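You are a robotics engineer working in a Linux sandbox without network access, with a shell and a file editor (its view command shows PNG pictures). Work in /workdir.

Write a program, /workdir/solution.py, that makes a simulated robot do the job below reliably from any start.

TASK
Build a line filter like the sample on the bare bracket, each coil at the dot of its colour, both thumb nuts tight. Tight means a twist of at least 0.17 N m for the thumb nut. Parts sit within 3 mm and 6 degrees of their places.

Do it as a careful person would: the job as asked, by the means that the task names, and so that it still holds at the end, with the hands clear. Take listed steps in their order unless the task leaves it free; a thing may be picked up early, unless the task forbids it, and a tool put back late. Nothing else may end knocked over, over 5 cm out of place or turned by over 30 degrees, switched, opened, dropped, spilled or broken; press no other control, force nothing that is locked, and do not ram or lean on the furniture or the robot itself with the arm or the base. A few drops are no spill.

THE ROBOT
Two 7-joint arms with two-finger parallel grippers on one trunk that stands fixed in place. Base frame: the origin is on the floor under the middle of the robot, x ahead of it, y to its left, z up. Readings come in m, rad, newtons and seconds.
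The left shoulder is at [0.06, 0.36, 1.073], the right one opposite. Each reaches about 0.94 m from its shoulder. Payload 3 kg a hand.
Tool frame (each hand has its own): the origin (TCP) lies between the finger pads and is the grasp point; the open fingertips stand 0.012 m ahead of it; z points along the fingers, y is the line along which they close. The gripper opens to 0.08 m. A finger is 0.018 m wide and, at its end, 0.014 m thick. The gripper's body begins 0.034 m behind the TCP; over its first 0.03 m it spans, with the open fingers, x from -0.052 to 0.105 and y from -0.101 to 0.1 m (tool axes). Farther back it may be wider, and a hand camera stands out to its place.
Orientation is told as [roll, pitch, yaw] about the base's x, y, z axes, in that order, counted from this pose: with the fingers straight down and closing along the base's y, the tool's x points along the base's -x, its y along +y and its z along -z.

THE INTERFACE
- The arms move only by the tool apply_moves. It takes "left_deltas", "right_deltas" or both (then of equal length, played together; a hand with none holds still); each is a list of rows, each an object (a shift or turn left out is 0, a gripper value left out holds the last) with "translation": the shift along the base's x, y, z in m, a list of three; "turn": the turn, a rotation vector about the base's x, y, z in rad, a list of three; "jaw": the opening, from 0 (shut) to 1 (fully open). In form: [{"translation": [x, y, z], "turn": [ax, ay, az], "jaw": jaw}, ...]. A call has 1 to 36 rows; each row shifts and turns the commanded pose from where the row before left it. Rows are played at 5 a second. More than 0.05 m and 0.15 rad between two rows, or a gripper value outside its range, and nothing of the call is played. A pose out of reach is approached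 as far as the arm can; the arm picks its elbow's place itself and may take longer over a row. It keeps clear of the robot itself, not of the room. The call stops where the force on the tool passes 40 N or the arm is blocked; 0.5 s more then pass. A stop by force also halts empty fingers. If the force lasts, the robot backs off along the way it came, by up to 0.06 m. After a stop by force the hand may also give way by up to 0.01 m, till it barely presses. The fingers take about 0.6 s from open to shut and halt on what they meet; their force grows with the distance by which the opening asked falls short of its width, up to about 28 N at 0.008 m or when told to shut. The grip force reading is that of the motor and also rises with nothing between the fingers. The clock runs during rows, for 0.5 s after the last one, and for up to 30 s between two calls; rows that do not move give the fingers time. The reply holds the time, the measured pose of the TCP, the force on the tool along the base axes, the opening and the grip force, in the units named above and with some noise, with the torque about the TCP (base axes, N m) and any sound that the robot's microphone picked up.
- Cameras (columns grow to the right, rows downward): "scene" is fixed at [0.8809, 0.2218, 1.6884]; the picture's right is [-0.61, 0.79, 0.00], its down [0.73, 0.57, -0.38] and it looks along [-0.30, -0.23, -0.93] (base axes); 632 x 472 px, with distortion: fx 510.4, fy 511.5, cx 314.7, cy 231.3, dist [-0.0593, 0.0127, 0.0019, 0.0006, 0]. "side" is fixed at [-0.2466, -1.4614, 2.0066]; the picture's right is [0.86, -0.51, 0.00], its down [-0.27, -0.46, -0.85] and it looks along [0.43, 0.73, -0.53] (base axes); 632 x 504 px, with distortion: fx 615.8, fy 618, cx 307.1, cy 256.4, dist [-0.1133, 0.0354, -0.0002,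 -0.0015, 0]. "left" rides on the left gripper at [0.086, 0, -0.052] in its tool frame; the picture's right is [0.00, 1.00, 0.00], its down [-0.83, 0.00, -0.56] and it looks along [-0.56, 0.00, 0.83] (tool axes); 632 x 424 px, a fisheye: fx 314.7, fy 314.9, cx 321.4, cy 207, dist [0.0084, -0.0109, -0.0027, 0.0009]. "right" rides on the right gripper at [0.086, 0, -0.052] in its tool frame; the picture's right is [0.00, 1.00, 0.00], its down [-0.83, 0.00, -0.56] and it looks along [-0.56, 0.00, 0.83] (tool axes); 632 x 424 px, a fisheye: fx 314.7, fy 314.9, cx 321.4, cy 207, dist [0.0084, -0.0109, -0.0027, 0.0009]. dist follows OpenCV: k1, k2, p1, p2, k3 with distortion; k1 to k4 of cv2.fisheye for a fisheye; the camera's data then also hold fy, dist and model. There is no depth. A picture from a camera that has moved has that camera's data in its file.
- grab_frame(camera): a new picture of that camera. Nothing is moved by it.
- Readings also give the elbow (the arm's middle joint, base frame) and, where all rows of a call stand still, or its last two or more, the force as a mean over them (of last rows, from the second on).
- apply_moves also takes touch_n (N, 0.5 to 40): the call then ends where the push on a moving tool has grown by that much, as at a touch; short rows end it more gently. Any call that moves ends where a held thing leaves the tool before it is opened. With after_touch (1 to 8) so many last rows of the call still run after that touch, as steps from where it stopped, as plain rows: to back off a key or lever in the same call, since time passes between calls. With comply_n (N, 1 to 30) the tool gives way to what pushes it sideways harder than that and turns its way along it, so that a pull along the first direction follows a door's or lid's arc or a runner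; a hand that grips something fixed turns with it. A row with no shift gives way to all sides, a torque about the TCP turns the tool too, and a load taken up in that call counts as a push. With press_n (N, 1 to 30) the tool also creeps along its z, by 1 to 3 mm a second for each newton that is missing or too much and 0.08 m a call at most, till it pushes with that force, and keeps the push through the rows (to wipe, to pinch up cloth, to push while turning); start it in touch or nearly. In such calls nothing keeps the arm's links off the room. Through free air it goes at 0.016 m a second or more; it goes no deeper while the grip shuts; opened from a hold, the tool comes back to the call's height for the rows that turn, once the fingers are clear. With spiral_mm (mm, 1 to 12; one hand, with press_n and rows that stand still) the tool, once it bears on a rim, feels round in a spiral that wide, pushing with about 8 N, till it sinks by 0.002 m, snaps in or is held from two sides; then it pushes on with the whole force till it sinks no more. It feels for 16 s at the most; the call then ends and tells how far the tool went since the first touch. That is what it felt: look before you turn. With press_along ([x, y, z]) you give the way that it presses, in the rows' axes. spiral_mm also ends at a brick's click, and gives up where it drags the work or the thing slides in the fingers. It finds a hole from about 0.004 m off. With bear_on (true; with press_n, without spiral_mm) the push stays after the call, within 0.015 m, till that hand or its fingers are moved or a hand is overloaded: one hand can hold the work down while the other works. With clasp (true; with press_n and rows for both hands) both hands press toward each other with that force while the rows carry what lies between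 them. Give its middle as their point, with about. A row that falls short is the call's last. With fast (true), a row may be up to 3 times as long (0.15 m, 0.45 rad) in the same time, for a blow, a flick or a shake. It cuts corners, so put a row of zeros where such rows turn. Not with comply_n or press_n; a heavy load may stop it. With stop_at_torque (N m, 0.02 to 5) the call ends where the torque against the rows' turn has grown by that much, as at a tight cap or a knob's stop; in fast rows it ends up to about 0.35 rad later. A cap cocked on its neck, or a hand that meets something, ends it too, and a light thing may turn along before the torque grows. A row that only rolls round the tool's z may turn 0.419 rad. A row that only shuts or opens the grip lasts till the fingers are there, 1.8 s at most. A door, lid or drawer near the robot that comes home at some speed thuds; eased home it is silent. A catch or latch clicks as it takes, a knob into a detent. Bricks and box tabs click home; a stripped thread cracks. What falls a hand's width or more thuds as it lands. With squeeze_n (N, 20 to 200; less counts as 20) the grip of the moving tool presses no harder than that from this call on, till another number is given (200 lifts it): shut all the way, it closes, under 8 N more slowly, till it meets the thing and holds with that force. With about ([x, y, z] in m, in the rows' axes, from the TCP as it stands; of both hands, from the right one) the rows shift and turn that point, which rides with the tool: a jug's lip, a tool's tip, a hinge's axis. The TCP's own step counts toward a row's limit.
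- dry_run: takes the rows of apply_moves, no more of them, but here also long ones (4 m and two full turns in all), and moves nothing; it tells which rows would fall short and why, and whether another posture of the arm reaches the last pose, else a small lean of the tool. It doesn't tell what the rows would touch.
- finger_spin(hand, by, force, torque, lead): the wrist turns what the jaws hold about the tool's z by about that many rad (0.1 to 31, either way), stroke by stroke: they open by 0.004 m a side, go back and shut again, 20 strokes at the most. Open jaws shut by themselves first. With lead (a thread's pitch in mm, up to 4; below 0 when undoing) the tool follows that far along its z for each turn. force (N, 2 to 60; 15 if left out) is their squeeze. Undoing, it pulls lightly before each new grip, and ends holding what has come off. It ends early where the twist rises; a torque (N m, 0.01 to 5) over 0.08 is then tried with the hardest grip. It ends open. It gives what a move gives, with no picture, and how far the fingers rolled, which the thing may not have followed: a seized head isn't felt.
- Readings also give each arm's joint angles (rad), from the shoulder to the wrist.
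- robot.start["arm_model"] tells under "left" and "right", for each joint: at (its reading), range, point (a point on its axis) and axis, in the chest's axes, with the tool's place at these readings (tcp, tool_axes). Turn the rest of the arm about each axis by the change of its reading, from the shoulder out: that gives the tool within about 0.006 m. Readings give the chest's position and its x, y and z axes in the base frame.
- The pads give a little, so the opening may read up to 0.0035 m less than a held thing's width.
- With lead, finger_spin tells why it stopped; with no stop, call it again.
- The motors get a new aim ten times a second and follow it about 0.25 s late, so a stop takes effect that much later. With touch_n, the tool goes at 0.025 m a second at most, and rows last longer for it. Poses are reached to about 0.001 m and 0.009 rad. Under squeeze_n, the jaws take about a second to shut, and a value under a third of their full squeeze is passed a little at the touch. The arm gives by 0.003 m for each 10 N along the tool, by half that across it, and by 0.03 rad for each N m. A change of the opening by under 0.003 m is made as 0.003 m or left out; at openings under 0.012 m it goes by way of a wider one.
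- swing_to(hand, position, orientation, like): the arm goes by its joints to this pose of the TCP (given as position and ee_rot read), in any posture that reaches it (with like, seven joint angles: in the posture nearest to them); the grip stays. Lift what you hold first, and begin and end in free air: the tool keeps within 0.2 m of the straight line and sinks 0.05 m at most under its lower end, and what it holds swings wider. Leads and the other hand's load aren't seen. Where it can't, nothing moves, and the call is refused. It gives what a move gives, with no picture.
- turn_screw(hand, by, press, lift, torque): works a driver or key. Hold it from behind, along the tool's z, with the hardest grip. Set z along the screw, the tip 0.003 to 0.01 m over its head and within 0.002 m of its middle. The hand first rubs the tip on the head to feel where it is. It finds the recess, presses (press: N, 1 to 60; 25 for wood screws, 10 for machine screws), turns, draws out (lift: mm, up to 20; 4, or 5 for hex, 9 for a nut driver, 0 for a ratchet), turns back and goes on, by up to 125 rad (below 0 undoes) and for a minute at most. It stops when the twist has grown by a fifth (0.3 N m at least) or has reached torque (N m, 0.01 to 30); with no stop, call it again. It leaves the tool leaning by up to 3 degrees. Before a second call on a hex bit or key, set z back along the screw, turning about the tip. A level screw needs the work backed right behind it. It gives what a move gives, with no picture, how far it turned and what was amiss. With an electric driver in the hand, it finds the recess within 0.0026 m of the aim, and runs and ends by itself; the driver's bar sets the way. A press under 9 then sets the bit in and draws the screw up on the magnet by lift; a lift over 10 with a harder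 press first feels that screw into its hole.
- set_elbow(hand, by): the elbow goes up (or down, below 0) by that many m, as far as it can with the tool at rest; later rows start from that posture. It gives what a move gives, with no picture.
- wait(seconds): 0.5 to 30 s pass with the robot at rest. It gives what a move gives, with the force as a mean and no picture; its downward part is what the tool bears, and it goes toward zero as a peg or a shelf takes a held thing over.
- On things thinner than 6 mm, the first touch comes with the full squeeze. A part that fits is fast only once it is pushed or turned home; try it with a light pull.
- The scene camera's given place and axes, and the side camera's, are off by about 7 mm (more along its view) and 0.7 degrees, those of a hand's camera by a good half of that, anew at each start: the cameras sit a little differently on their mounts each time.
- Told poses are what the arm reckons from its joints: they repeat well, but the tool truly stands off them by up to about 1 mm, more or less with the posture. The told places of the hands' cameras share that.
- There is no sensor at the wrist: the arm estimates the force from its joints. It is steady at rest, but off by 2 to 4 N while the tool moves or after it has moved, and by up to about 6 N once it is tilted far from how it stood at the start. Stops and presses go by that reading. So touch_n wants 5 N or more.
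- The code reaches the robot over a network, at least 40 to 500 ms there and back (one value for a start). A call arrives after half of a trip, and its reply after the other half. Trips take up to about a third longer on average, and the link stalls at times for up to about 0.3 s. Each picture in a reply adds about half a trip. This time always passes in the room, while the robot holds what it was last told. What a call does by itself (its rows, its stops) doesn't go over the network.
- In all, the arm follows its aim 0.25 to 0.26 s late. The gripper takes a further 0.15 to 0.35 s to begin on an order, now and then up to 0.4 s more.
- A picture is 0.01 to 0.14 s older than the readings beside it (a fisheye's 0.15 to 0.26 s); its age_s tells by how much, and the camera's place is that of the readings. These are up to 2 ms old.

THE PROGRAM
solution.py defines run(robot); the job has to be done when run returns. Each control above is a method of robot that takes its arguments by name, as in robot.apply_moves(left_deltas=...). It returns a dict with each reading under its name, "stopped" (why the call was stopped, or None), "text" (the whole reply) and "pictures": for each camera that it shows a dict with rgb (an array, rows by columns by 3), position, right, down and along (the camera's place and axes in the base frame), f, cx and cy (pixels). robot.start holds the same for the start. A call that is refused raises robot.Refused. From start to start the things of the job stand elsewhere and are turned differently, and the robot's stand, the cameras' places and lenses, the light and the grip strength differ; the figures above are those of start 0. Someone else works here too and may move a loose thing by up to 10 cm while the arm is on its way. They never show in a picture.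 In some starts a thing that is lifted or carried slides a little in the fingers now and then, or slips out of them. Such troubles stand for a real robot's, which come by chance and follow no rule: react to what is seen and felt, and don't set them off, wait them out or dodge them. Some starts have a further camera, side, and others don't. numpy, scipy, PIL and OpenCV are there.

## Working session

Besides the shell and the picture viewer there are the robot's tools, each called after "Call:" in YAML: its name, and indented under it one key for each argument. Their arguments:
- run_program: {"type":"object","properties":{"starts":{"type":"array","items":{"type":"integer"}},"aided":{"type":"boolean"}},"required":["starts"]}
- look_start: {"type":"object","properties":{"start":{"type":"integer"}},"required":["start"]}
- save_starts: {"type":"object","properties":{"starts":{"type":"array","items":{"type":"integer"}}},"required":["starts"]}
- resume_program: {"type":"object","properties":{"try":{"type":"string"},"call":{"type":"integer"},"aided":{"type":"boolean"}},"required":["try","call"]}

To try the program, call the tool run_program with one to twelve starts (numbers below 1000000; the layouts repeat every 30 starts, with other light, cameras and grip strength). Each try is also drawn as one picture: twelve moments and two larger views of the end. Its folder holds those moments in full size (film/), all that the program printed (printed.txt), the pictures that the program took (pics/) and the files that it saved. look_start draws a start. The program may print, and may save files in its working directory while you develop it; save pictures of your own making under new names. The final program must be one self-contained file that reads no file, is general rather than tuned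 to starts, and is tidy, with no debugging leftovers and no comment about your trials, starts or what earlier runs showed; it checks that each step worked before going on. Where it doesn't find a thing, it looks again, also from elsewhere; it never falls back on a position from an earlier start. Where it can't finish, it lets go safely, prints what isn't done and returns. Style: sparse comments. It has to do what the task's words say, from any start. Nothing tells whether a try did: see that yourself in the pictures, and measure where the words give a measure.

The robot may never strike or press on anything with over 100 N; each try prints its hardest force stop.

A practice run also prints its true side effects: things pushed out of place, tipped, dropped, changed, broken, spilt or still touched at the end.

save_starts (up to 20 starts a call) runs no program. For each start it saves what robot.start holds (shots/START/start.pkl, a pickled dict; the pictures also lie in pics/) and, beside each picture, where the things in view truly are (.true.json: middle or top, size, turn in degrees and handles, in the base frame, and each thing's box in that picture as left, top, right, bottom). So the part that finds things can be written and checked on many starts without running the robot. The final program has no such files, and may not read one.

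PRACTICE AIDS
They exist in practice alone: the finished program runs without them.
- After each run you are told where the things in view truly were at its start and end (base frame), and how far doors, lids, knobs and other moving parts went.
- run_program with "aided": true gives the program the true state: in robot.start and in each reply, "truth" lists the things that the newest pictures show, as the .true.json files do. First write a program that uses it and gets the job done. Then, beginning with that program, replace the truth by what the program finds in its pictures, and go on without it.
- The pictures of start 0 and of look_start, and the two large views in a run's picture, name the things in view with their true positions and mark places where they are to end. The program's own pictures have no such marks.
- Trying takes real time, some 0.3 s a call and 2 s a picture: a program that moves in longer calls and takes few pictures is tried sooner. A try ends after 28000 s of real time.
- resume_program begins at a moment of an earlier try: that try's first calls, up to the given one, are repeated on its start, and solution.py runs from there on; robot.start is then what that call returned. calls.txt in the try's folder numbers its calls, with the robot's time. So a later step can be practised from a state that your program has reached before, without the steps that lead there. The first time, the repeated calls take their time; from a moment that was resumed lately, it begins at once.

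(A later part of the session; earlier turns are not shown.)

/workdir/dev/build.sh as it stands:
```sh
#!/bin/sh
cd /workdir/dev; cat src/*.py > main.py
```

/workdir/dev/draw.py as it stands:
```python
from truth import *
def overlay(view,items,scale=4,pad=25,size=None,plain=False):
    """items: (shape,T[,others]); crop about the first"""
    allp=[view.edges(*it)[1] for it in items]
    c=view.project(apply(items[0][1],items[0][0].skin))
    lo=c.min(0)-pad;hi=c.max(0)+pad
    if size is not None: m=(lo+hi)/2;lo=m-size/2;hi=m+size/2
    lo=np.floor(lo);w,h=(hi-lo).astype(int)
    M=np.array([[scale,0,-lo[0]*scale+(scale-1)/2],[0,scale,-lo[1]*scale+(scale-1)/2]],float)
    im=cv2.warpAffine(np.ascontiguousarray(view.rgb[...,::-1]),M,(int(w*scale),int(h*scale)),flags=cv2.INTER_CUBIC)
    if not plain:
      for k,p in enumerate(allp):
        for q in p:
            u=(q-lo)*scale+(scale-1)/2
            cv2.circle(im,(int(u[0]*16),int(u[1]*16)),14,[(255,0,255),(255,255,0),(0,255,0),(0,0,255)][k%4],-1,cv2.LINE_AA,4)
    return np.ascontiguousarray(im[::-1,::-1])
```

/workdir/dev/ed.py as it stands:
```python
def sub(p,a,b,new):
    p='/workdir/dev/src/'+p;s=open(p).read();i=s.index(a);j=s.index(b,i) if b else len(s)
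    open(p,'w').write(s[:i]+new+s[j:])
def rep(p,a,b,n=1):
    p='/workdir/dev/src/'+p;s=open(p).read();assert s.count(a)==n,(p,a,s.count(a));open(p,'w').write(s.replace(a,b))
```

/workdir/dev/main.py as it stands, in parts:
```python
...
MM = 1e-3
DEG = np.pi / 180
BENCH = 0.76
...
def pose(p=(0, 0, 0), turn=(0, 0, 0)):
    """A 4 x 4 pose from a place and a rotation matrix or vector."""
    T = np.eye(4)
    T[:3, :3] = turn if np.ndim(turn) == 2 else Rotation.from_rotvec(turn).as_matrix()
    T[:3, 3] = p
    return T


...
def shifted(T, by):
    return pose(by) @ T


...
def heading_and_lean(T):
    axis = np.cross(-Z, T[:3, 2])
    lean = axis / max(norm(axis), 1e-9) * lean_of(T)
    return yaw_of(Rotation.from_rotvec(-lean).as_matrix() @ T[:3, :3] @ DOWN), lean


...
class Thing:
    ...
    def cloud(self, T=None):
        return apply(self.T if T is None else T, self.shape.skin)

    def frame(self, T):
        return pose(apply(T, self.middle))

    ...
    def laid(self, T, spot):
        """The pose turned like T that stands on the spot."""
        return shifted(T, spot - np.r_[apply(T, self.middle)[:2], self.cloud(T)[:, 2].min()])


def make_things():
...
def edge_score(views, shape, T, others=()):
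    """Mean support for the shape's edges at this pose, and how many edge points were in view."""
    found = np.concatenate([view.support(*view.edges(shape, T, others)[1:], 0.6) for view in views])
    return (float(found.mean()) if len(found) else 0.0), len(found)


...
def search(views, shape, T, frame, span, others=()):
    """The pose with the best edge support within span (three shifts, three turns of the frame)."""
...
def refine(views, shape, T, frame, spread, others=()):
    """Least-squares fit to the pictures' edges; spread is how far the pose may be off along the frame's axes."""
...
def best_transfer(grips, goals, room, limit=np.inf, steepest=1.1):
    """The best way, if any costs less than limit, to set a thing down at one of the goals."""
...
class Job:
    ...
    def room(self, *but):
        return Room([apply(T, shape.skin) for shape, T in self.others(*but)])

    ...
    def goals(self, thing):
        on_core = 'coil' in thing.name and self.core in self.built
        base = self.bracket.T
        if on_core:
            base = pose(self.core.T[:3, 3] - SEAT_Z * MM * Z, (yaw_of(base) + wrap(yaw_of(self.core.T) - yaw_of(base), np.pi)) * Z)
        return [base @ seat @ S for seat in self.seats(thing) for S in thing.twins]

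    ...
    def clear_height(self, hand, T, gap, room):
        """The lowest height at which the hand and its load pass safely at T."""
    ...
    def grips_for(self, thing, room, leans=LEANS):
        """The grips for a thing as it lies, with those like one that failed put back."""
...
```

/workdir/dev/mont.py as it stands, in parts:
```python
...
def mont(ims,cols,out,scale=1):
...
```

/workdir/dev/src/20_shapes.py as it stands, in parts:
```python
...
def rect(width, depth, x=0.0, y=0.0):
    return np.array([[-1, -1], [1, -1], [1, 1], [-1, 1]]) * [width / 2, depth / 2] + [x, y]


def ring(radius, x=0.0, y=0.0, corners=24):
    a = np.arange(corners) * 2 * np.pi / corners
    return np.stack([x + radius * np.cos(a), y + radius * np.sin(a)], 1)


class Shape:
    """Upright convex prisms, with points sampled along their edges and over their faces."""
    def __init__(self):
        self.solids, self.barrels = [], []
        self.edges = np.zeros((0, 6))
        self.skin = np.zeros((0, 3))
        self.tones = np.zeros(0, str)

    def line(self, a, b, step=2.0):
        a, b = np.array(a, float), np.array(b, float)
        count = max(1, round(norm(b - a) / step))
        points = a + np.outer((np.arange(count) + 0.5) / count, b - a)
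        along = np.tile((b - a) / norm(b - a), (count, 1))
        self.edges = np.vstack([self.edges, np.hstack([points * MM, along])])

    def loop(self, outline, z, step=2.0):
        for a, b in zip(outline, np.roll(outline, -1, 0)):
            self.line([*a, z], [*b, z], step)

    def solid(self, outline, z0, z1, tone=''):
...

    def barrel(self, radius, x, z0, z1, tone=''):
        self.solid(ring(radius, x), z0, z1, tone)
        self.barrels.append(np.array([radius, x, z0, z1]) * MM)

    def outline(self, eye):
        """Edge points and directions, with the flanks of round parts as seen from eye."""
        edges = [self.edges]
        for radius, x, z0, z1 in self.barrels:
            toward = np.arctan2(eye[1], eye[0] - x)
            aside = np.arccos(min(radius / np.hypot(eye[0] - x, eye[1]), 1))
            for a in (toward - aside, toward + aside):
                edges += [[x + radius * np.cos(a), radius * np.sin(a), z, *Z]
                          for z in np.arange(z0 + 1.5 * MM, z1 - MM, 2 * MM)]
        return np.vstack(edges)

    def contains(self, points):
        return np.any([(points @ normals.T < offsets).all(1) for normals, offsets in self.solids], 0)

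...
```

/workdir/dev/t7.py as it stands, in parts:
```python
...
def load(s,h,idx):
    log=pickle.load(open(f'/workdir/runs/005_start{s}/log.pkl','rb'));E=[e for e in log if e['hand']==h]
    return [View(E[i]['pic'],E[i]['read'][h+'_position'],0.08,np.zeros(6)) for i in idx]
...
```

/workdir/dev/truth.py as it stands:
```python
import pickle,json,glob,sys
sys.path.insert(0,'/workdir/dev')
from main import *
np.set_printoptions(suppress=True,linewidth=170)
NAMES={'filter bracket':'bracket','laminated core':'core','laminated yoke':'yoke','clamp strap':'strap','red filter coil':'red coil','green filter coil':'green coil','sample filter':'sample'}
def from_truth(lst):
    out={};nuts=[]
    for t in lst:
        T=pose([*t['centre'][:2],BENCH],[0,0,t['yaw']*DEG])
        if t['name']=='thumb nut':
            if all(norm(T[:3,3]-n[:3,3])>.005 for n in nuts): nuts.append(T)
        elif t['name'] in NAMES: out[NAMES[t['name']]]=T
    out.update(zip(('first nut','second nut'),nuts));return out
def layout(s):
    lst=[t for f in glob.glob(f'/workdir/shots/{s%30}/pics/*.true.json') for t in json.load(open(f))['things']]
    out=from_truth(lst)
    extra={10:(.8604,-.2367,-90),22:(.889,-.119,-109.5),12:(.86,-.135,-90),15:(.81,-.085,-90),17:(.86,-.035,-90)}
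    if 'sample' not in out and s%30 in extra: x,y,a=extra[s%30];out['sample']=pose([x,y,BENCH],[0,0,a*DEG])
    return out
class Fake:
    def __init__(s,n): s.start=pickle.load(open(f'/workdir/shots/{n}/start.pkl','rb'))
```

```bash
cd /workdir/dev; export OMP_NUM_THREADS=1; cat > t30.py <<'E'
from draw import *
j=pickle.load(open('/workdir/runs/026_start4044/job_107.pkl','rb'))
h=j.hands[1];th=j.things['red coil'];room=j.room(th)
G=j.grips_for(th,room,[0]);d=best_transfer(G,j.goals(th),room,steepest=.3)
T=d.goal@d.grip.tool
print(T.round(3),heading_and_lean(T)[0]/DEG)
h.load=th;h.held=inv(d.grip.tool);th.T=None;room=j.room()
for off in np.array([(-30, 40, 0), (-30, -40, 0)])*MM:
    P=shifted(T,(T[:3,:3]@off)*[1,1,0]);print(P[:3,3],j.clear_height(h,T,.04,room),j.clear_height(h,P,.04,room))
print({n:None if t.T is None else t.T[:3,3].round(3) for n,t in j.things.items()})
E
python3 t30.py; sed -n '/^\[107/,/^\[123/p' ../runs/026_start4044/trace.txt | cut -c1-140 | grep -v LOCATE
```

```text
[[ 0.118 -0.993  0.     0.65 ]
 [-0.993 -0.118  0.     0.114]
 [-0.    -0.    -1.     0.83 ]
 [ 0.     0.     0.     1.   ]] 96.79049485961019
[0.60631638 0.13896502 0.82995534] 0.910062744140625 0.8839555521011353
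[0.68575519 0.14842415 0.82995534] 0.910062744140625 0.883955373287201
{'sample': array([ 0.81 , -0.185,  0.76 ]), 'bracket': array([0.653, 0.09 , 0.76 ]), 'red coil': None, 'green coil': array([0.821, 0.091, 0.76 ]), 'first nut': array([ 0.686, -0.176,  0.76 ]), 'second nut': array([ 0.72 , -0.236,  0.76 ]), 'core': array([0.652, 0.09 , 0.776]), 'strap': array([0.67 , 0.31 , 0.759]), 'yoke': array([0.787, 0.01 , 0.76 ])}
[107 256s]   #20 refit bracket True [ 0.1 -0.1 -0.1][-0. -0. -0.] [  0.74 251.  ] 
[107 256s]   #20 refit core True [-0.1 -0.2  0.3][ 0.  -0.   0.4] [  0.49 303.  ] inB [-0.1 -0.2 16.3][ 0.  -0.   0.4]
[107 256s] PICK red coil right cost 0.0 at [ 0. -0. 40.] w 0.04 lean 0 tilt 0 open 52 from [ 0.731 -0.089  0.76 ]
[111 268s]   #21 refit red coil True [-0.2  0.1  0.1][ 0.  -0.   0.1] [  0.8 139. ] 
[116 277s]   gap 0.0397
[118 283s]    OFF stopped in row 5 (right hand): the force on the tool changed by as much as was asked; the commanded pose now lies on the r
[119 285s]    OFF stopped in row 3 (right hand): the force on the tool changed by as much as was asked; the commanded pose now lies on the r
[119 285s] TROUBLE something is in the way of the right hand
[121 287s] SETDOWN red coil L0 tip0 up1 [704. -16. 760.][  0.    0.  -83.2]
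[124 295s]     set_down free [0.1 0.1 0.1]
[153 355s] PICK red coil right cost 0.4 at [-12.   0.  36.] w 0.04 lean 0 tilt 0 open 52 from [ 0.704 -0.016  0.76 ]
[156 370s]   #30 refit red coil True [-0.2 -0.1  0. ][ 0.  -0.  -0.3] [  0.73 139.  ] 
[161 378s]   gap 0.0397
[164 383s]   #31 load [ 0.  -0.1 -0.3] [ 0.3  0.3 -0.4] [  0.79 107.  ]
[164 383s]   #31 refit bracket True [ 0.5  0.3 -0.4][-0.  -0.  -0.1] [  0.83 335.  ] 
[164 383s]   #31 refit core True [ 0.2 -0.1 -0.2][-0.   0.  -0.1] [  0.45 301.  ] inB [ 0.1 -0.4 16.1][-0.   0.   0.3]
[166 388s]     feel_in free [ 1.  -0.6 43.8]
[171 394s]     feel_in free [ 0.2 -0.2 38.7]
[172 399s]     lower free [0.  0.  0.3]
[177 405s]   #32 refit bracket True [-0.1  0.   0.1][-0.  0.  0.] [  0.84 257.  ] 
[177 405s]   #32 refit red coil True [ 0.7 -0.3  0.1][-0.  -0.  -0.3] [ 0.8 90. ] inB [-24.6  -0.2  30.2][   0.    0. -180.]
[177 405s] PICK green coil left cost 1.7 at [12.  0. 36.] w 0.04 lean 0 tilt 2 open 53 from [0.821 0.091 0.76 ]
[181 417s]   #33 refit green coil True [-0.3 -0.   0.1][ 0.  -0.  -0.1] [  0.75 139.  ] 
[186 426s]   gap 0.0397
[188 431s]     apply_moves heard: thud
[188 431s] INJECT drop green coil
[188 431s] TROUBLE INJECTED
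[218 491s]    TRUTH green filter coil [0.769, 0.087, 0.776] -101.0 90 [0.76, 0.792]
[218 491s] PICK green coil left cost 0.6 at [-12.   0.  20.] w 0.04 lean 5 tilt 0 open 52 from [0.768 0.067 0.776]
[221 514s]   #42 refit green coil True [ 0.3 -0.2 -0.2][-0.  0.  0.] [ 0.68 60.  ] inB [ 35.9 112.1  15.9][-122.1   10.6  122.1]
[226 523s]   gap 0.0397
[226 523s] SETDOWN green coil L60 tip25 up0 [768.1 182.1 780. ][-66.3  73.7 -73.7]
[230 538s]     set_down stop [ 0.5 -0.1  0.3]
[232 541s] PICK green coil left cost 3.6 at [  0. -15.   4.] w 0.032 lean 30 tilt 0 open 44 from [0.768 0.182 0.78 ]
[235 550s]   #43 refit green coil True [-4.9  0.1 -0.1][ 0.  -0.5  0. ] [  0.82 136.  ] inB [-83.2 125.7  20. ][-89.6   9.3  -9.3]
[240 558s]   gap 0.0319
[240 558s] SETDOWN green coil L60 tip0 up1 [760. 180. 800.][-179.    18.8    0. ]
[243 569s]     set_down free [0.5 0.4 0.6]
[245 572s] PICK green coil left cost 0.0 at [0. 0. 0.] w 0.04 lean 0 tilt 0 open 52 from [0.76 0.18 0.8 ]
[248 580s]   #44 refit green coil True [ 0.1 -0.8 -0.1][ 0.  -0.   0.1] [  0.82 141.  ] inB [-77.9 116.8  40.2][-146.  -105.2   -0. ]
[253 588s]   gap 0.0397
[256 592s]   #45 load [-0.2 -0.  -0.4] [-0.1  0.1  0.1] [  0.85 117.  ]
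[256 592s]   #45 refit bracket True [ 0.3 -0.5 -0.2][-0.  -0.   0.2] [  0.75 216.  ] 
[256 592s]   #45 refit core True [-0.6  1.2 -0.1][ 0.   0.  -0.8] [  0.56 188.  ] inB [-0.5  0.8 16.1][ 0.   0.  -0.5]
[258 597s]     feel_in free [ 0.8  0.3 43.6]
[261 601s]     feel_in free [ 0.   0.1 38. ]
[262 606s]     lower free [0.  0.  0.6]
[267 612s]   #46 refit bracket True [ 0.3 -0.  -0.1][-0. -0.  0.] [  0.68 129.  ] 
[267 612s]   #46 refit green coil True [ 0.4  0.2 -0. ][-0.  -0.   0.7] [ 0.78 96.  ] inB [23.9  0.4 70.1][-180.    2.   -0.]
[267 612s] PICK yoke right cost 2.3 at [ 0.  0. 14.] w 0.022 lean 0 tilt 0 open 80 from [0.787 0.01  0.76 ]
[272 625s]   #47 refit yoke True [-0.1 -0.6 -0.2][-0.   0.  -1.4] [  0.58 147.  ] 
[277 635s]   gap 0.0217
[279 640s]    OFF stopped in row 4 (right hand): the force on the tool changed by as much as was asked; the commanded pose now lies on the r
[280 641s]    OFF stopped in row 3 (right hand): the force on the tool changed by as much as was asked; the commanded pose now lies on the r
[280 641s] TROUBLE something is in the way of the right hand
[282 644s] SETDOWN yoke L0 tip0 up1 [732. -16. 760.][-0.  -0.  96.7]
[285 652s]     set_down free [0.9 0.3 1.8]
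[287 656s]    OFF None [-0.9  0.1 -3.8] [-0.008  0.008  0.   ] spare [0.0499 2.429 ] q [0.328, 1.018, 0.215, 1.206, -0.225, 0.944, -1.114] F
[315 711s] PICK yoke right cost 0.0 at [ 0.  0. 14.] w 0.022 lean 0 tilt 0 open 34 from [ 0.733 -0.016  0.76 ]
[318 727s]   #56 refit yoke True [-0.1 -0.2 -0.2][ 0. -0.  0.] [  0.76 110.  ] 
[323 735s]   gap 0.0217
[326 740s]   #57 load [-0.1 -0.   0. ] [-0.  -0.2  0.1] [ 0.65 86.  ]
[326 740s]   #57 refit bracket True [0.7 0.2 0.1][-0.  0. -0.] [  0.77 258.  ] 
[328 744s]     feel_in free [-0.5  0.   2.4]
[336 753s]     feel_in free [0.4 0.3 0. ]
[337 755s]     lower free [0. 0. 0.]
[342 761s]   #58 refit bracket True [ 0. -0.  0.][-0.   0.   0.1] [  0.8 247. ] 
[342 761s]   #58 refit yoke True [-1.1 -0.4 -0.2][-0.  -0.  -0.2] [  0.56 147.  ] inB [ 1.1  0.4 71.8][  0.   -0.  179.8]
[342 761s] PICK strap left cost 0.3 at [-0. -0. 14.] w 0.029 lean 0 tilt 0 open 41 from [0.67  0.31  0.759]
[346 772s]   #59 refit strap True [ 0.3 -0.   0.7][ 0.  -0.  -0.1] [  0.67 142.  ] 
[351 781s]   gap 0.0285
[353 787s]     apply_moves heard: thud
[353 787s] INJECT drop strap
[353 787s] TROUBLE INJECTED
[435 972s] TROUBLE the strap is not to be found
[515 1169s] TROUBLE the strap is not to be found
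```

View /workdir/runs/026_start4044/film/05_277s.png

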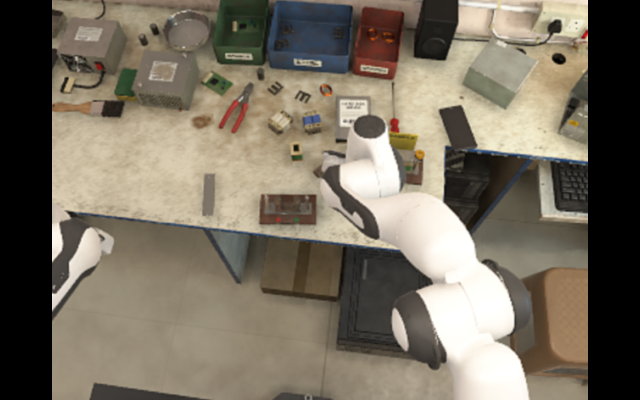

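```bash
cd /workdir/dev; export OMP_NUM_THREADS=1; cat > t31.py <<'E'
from draw import *;from mont import mont
import re
th=make_things();ims=[];keep=[]
for r in (4044,4045,3020,3021,3023):
    log=pickle.load(open(f'/workdir/runs/026_start{r}/log.pkl','rb'))['log'];k=0
    for i,e in enumerate(log):
        if e['tag']!='look_at ':continue
        for t in e['truth']:
            if 'filter coil' in t['name'] and t.get('tilt')==90 and norm(np.array(t['centre'][:2])-e['view'].tool[:2,3])<.04 and k<2:
                n=NAMES[t['name']];k+=1
                ims.append(overlay(e['view'],[(th[n].shape,pose(np.array(t['centre'])-[0,0,.02]))],scale=2,size=200,plain=True));keep.append((n,e['view'],t,e['W']));print(r,i,t)
pickle.dump(keep,open('coilside.pkl','wb'))
mont(ims,4,'v.png')
E
python3 t31.py | cut -c1-170
```

```text
4044 42 {'name': 'green filter coil', 'centre': [0.769, 0.087, 0.776], 'size': [0.032, 0.04, 0.04], 'yaw': -101.0, 'tilt': 90, 'foot_top_z': [0.76, 0.792]}
4044 43 {'name': 'green filter coil', 'centre': [0.789, 0.185, 0.78], 'size': [0.032, 0.04, 0.04], 'yaw': -96.0, 'tilt': 90, 'foot_top_z': [0.76, 0.8]}
4045 21 {'name': 'red filter coil', 'centre': [0.811, 0.047, 0.78], 'size': [0.032, 0.04, 0.04], 'yaw': 115.0, 'tilt': 90, 'foot_top_z': [0.76, 0.8]}
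4045 22 {'name': 'red filter coil', 'centre': [0.733, -0.014, 0.78], 'size': [0.032, 0.04, 0.04], 'yaw': 48.0, 'tilt': 90, 'foot_top_z': [0.76, 0.8]}
3020 32 {'name': 'red filter coil', 'centre': [0.704, -0.043, 0.776], 'size': [0.032, 0.04, 0.04], 'yaw': 16.0, 'tilt': 90, 'foot_top_z': [0.76, 0.792]}
3020 41 {'name': 'red filter coil', 'centre': [0.704, -0.043, 0.776], 'size': [0.032, 0.04, 0.04], 'yaw': 16.0, 'tilt': 90, 'foot_top_z': [0.76, 0.792]}
3021 31 {'name': 'red filter coil', 'centre': [0.622, -0.154, 0.78], 'size': [0.032, 0.04, 0.04], 'yaw': 24.0, 'tilt': 90, 'foot_top_z': [0.76, 0.8]}
3023 40 {'name': 'red filter coil', 'centre': [0.704, 0.012, 0.78], 'size': [0.032, 0.04, 0.04], 'yaw': -72.0, 'tilt': 90, 'foot_top_z': [0.76, 0.8]}
```

View /workdir/dev/v.png

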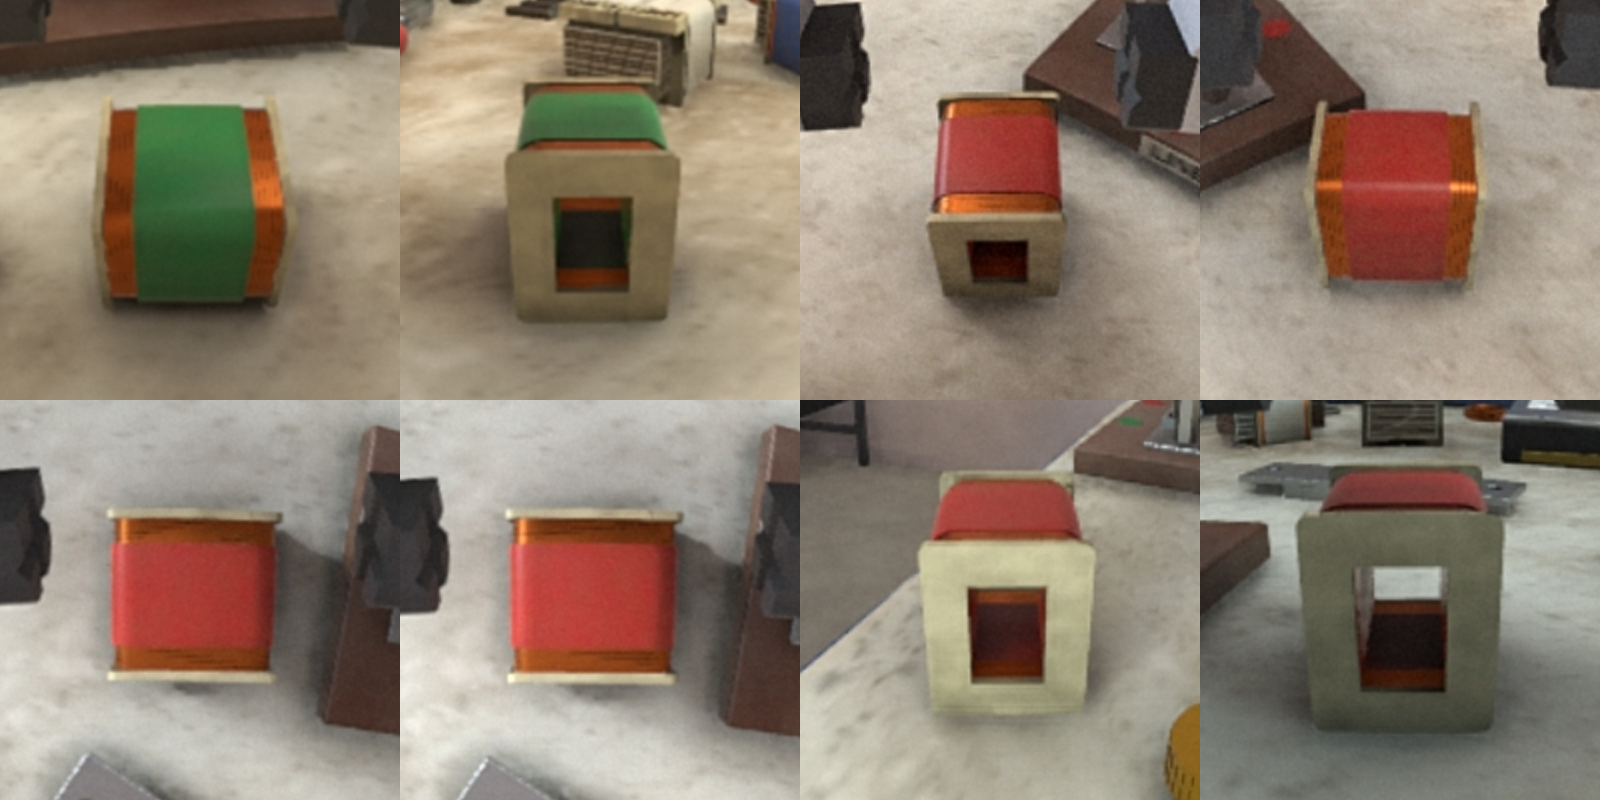

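```bash
cd /workdir/dev; export OMP_NUM_THREADS=1; python3 - <<'E'
from ed import *
sub('20_shapes.py','    def barrel(','    def contains(','''    def barrel(self, radius, x, z0, z1, tone=''):
        self.solid(ring(radius, x), z0, z1, tone)
        self.rounds.append(np.array([radius, x, 0, z0, z1]) * MM)

    def outline(self, eye):
        """Edge points and directions, with the flanks of round parts as seen from eye."""
        edges = [self.edges]
        for radius, x, y, z0, z1 in self.rounds:
            toward = np.arctan2(eye[1] - y, eye[0] - x)
            aside = np.arccos(min(radius / np.hypot(eye[0] - x, eye[1] - y), 1))
            for a in (toward - aside, toward + aside):
                edges += [[x + radius * np.cos(a), y + radius * np.sin(a), z, *Z]
                          for z in np.arange(z0 + 1.5 * MM, z1 - MM, 2 * MM)]
        return np.vstack(edges)

''')
rep('20_shapes.py','self.solids, self.barrels = [], []','self.solids, self.rounds = [], []')
E
sh build.sh; cat > t32.py <<'E'
from draw import *;from mont import mont
keep=pickle.load(open('coilside.pkl','rb'))
def coil(colour='red',a=15.2,b=19.2,r=5,t=8,f=1.6):
    s=Shape()
    corners=rect(2*(a-r),2*(b-r))
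    tape=np.vstack([c+ring(r,corners=16)[np.arange(4*k+8,4*k+13)%16] for k,c in enumerate(corners)])
    s.solid(tape,t,40-t,colour);s.solid(tape*.97,f,40-f)
    s.rounds+=[np.array([r,*c,t,40-t])*MM for c in corners]
    for z in (t,40-t): s.loop(tape,z,3)
    for z0,z1,face,inner in((0,f,0,f),(40-f,40,40,40-f)):
        s.solid(rect(32,40),z0,z1);s.loop(rect(15,23),face,1.2)
        for k in(-1,1):
            s.line([k*16.1,-17,face],[k*16.1,17,face]);s.line([-13,k*20.1,face],[13,k*20.1,face])
    return s
th=make_things()['red coil'];P=[];s=coil()
for n,v,t,W in keep:
    best=[]
    for rest in th.rests[1:]:
      if abs(th.cloud(rest)[:,2].max()-(t['foot_top_z'][1]-.76))>.002: continue
      for yaw in range(0,180,6):
        T=th.laid(pose(turn=yaw*DEG*Z)@rest,np.r_[t['centre'][:2],BENCH]);T=search([v],s,T,th.frame(T),[.002,.002,0,0,0,.05])
        best.append((edge_score([v],s,T)[0],T))
    T=max(best,key=lambda b:b[0])[1];T=refine([v],s,T,th.frame(T),[.002,.002,.0005,.01,.01,.03]);P.append(T)
def sc(**k):
    s=coil(**k);return np.mean([edge_score([v],s,refine([v],s,T,th.frame(T),[.001,.001,.0005,.01,.01,.02]))[0] for (n,v,t,W),T in zip(keep,P)])
cur=dict(a=15.2,b=19.2,r=5,t=8)
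for _ in range(2):
  for k,vals in dict(a=[14.6,14.9,15.2,15.5,15.8],b=[18.6,18.9,19.2,19.5,19.8],r=[3,4,5,6,7],t=[7,7.5,8,8.5]).items():
    r=[sc(**{**cur,k:x}) for x in vals];cur[k]=vals[np.argmax(r)];print(k,np.round(r,3))
print(cur);s=coil(**cur)
mont([overlay(v,[(s,refine([v],s,T,th.frame(T),[.001,.001,.0005,.01,.01,.02]))],scale=2.6,size=150) for (n,v,t,W),T in zip(keep,P)],4,'v.png')
E
python3 t32.py
```

```text
a [0.712 0.71  0.709 0.71  0.7  ]
b [0.674 0.694 0.712 0.707 0.704]
r [0.694 0.701 0.712 0.707 0.694]
t [0.664 0.706 0.712 0.679]
a [0.712 0.71  0.709 0.71  0.7  ]
b [0.674 0.694 0.712 0.707 0.704]
r [0.694 0.701 0.712 0.707 0.694]
t [0.664 0.706 0.712 0.679]
{'a': 14.6, 'b': 19.2, 'r': 5, 't': 8}
```

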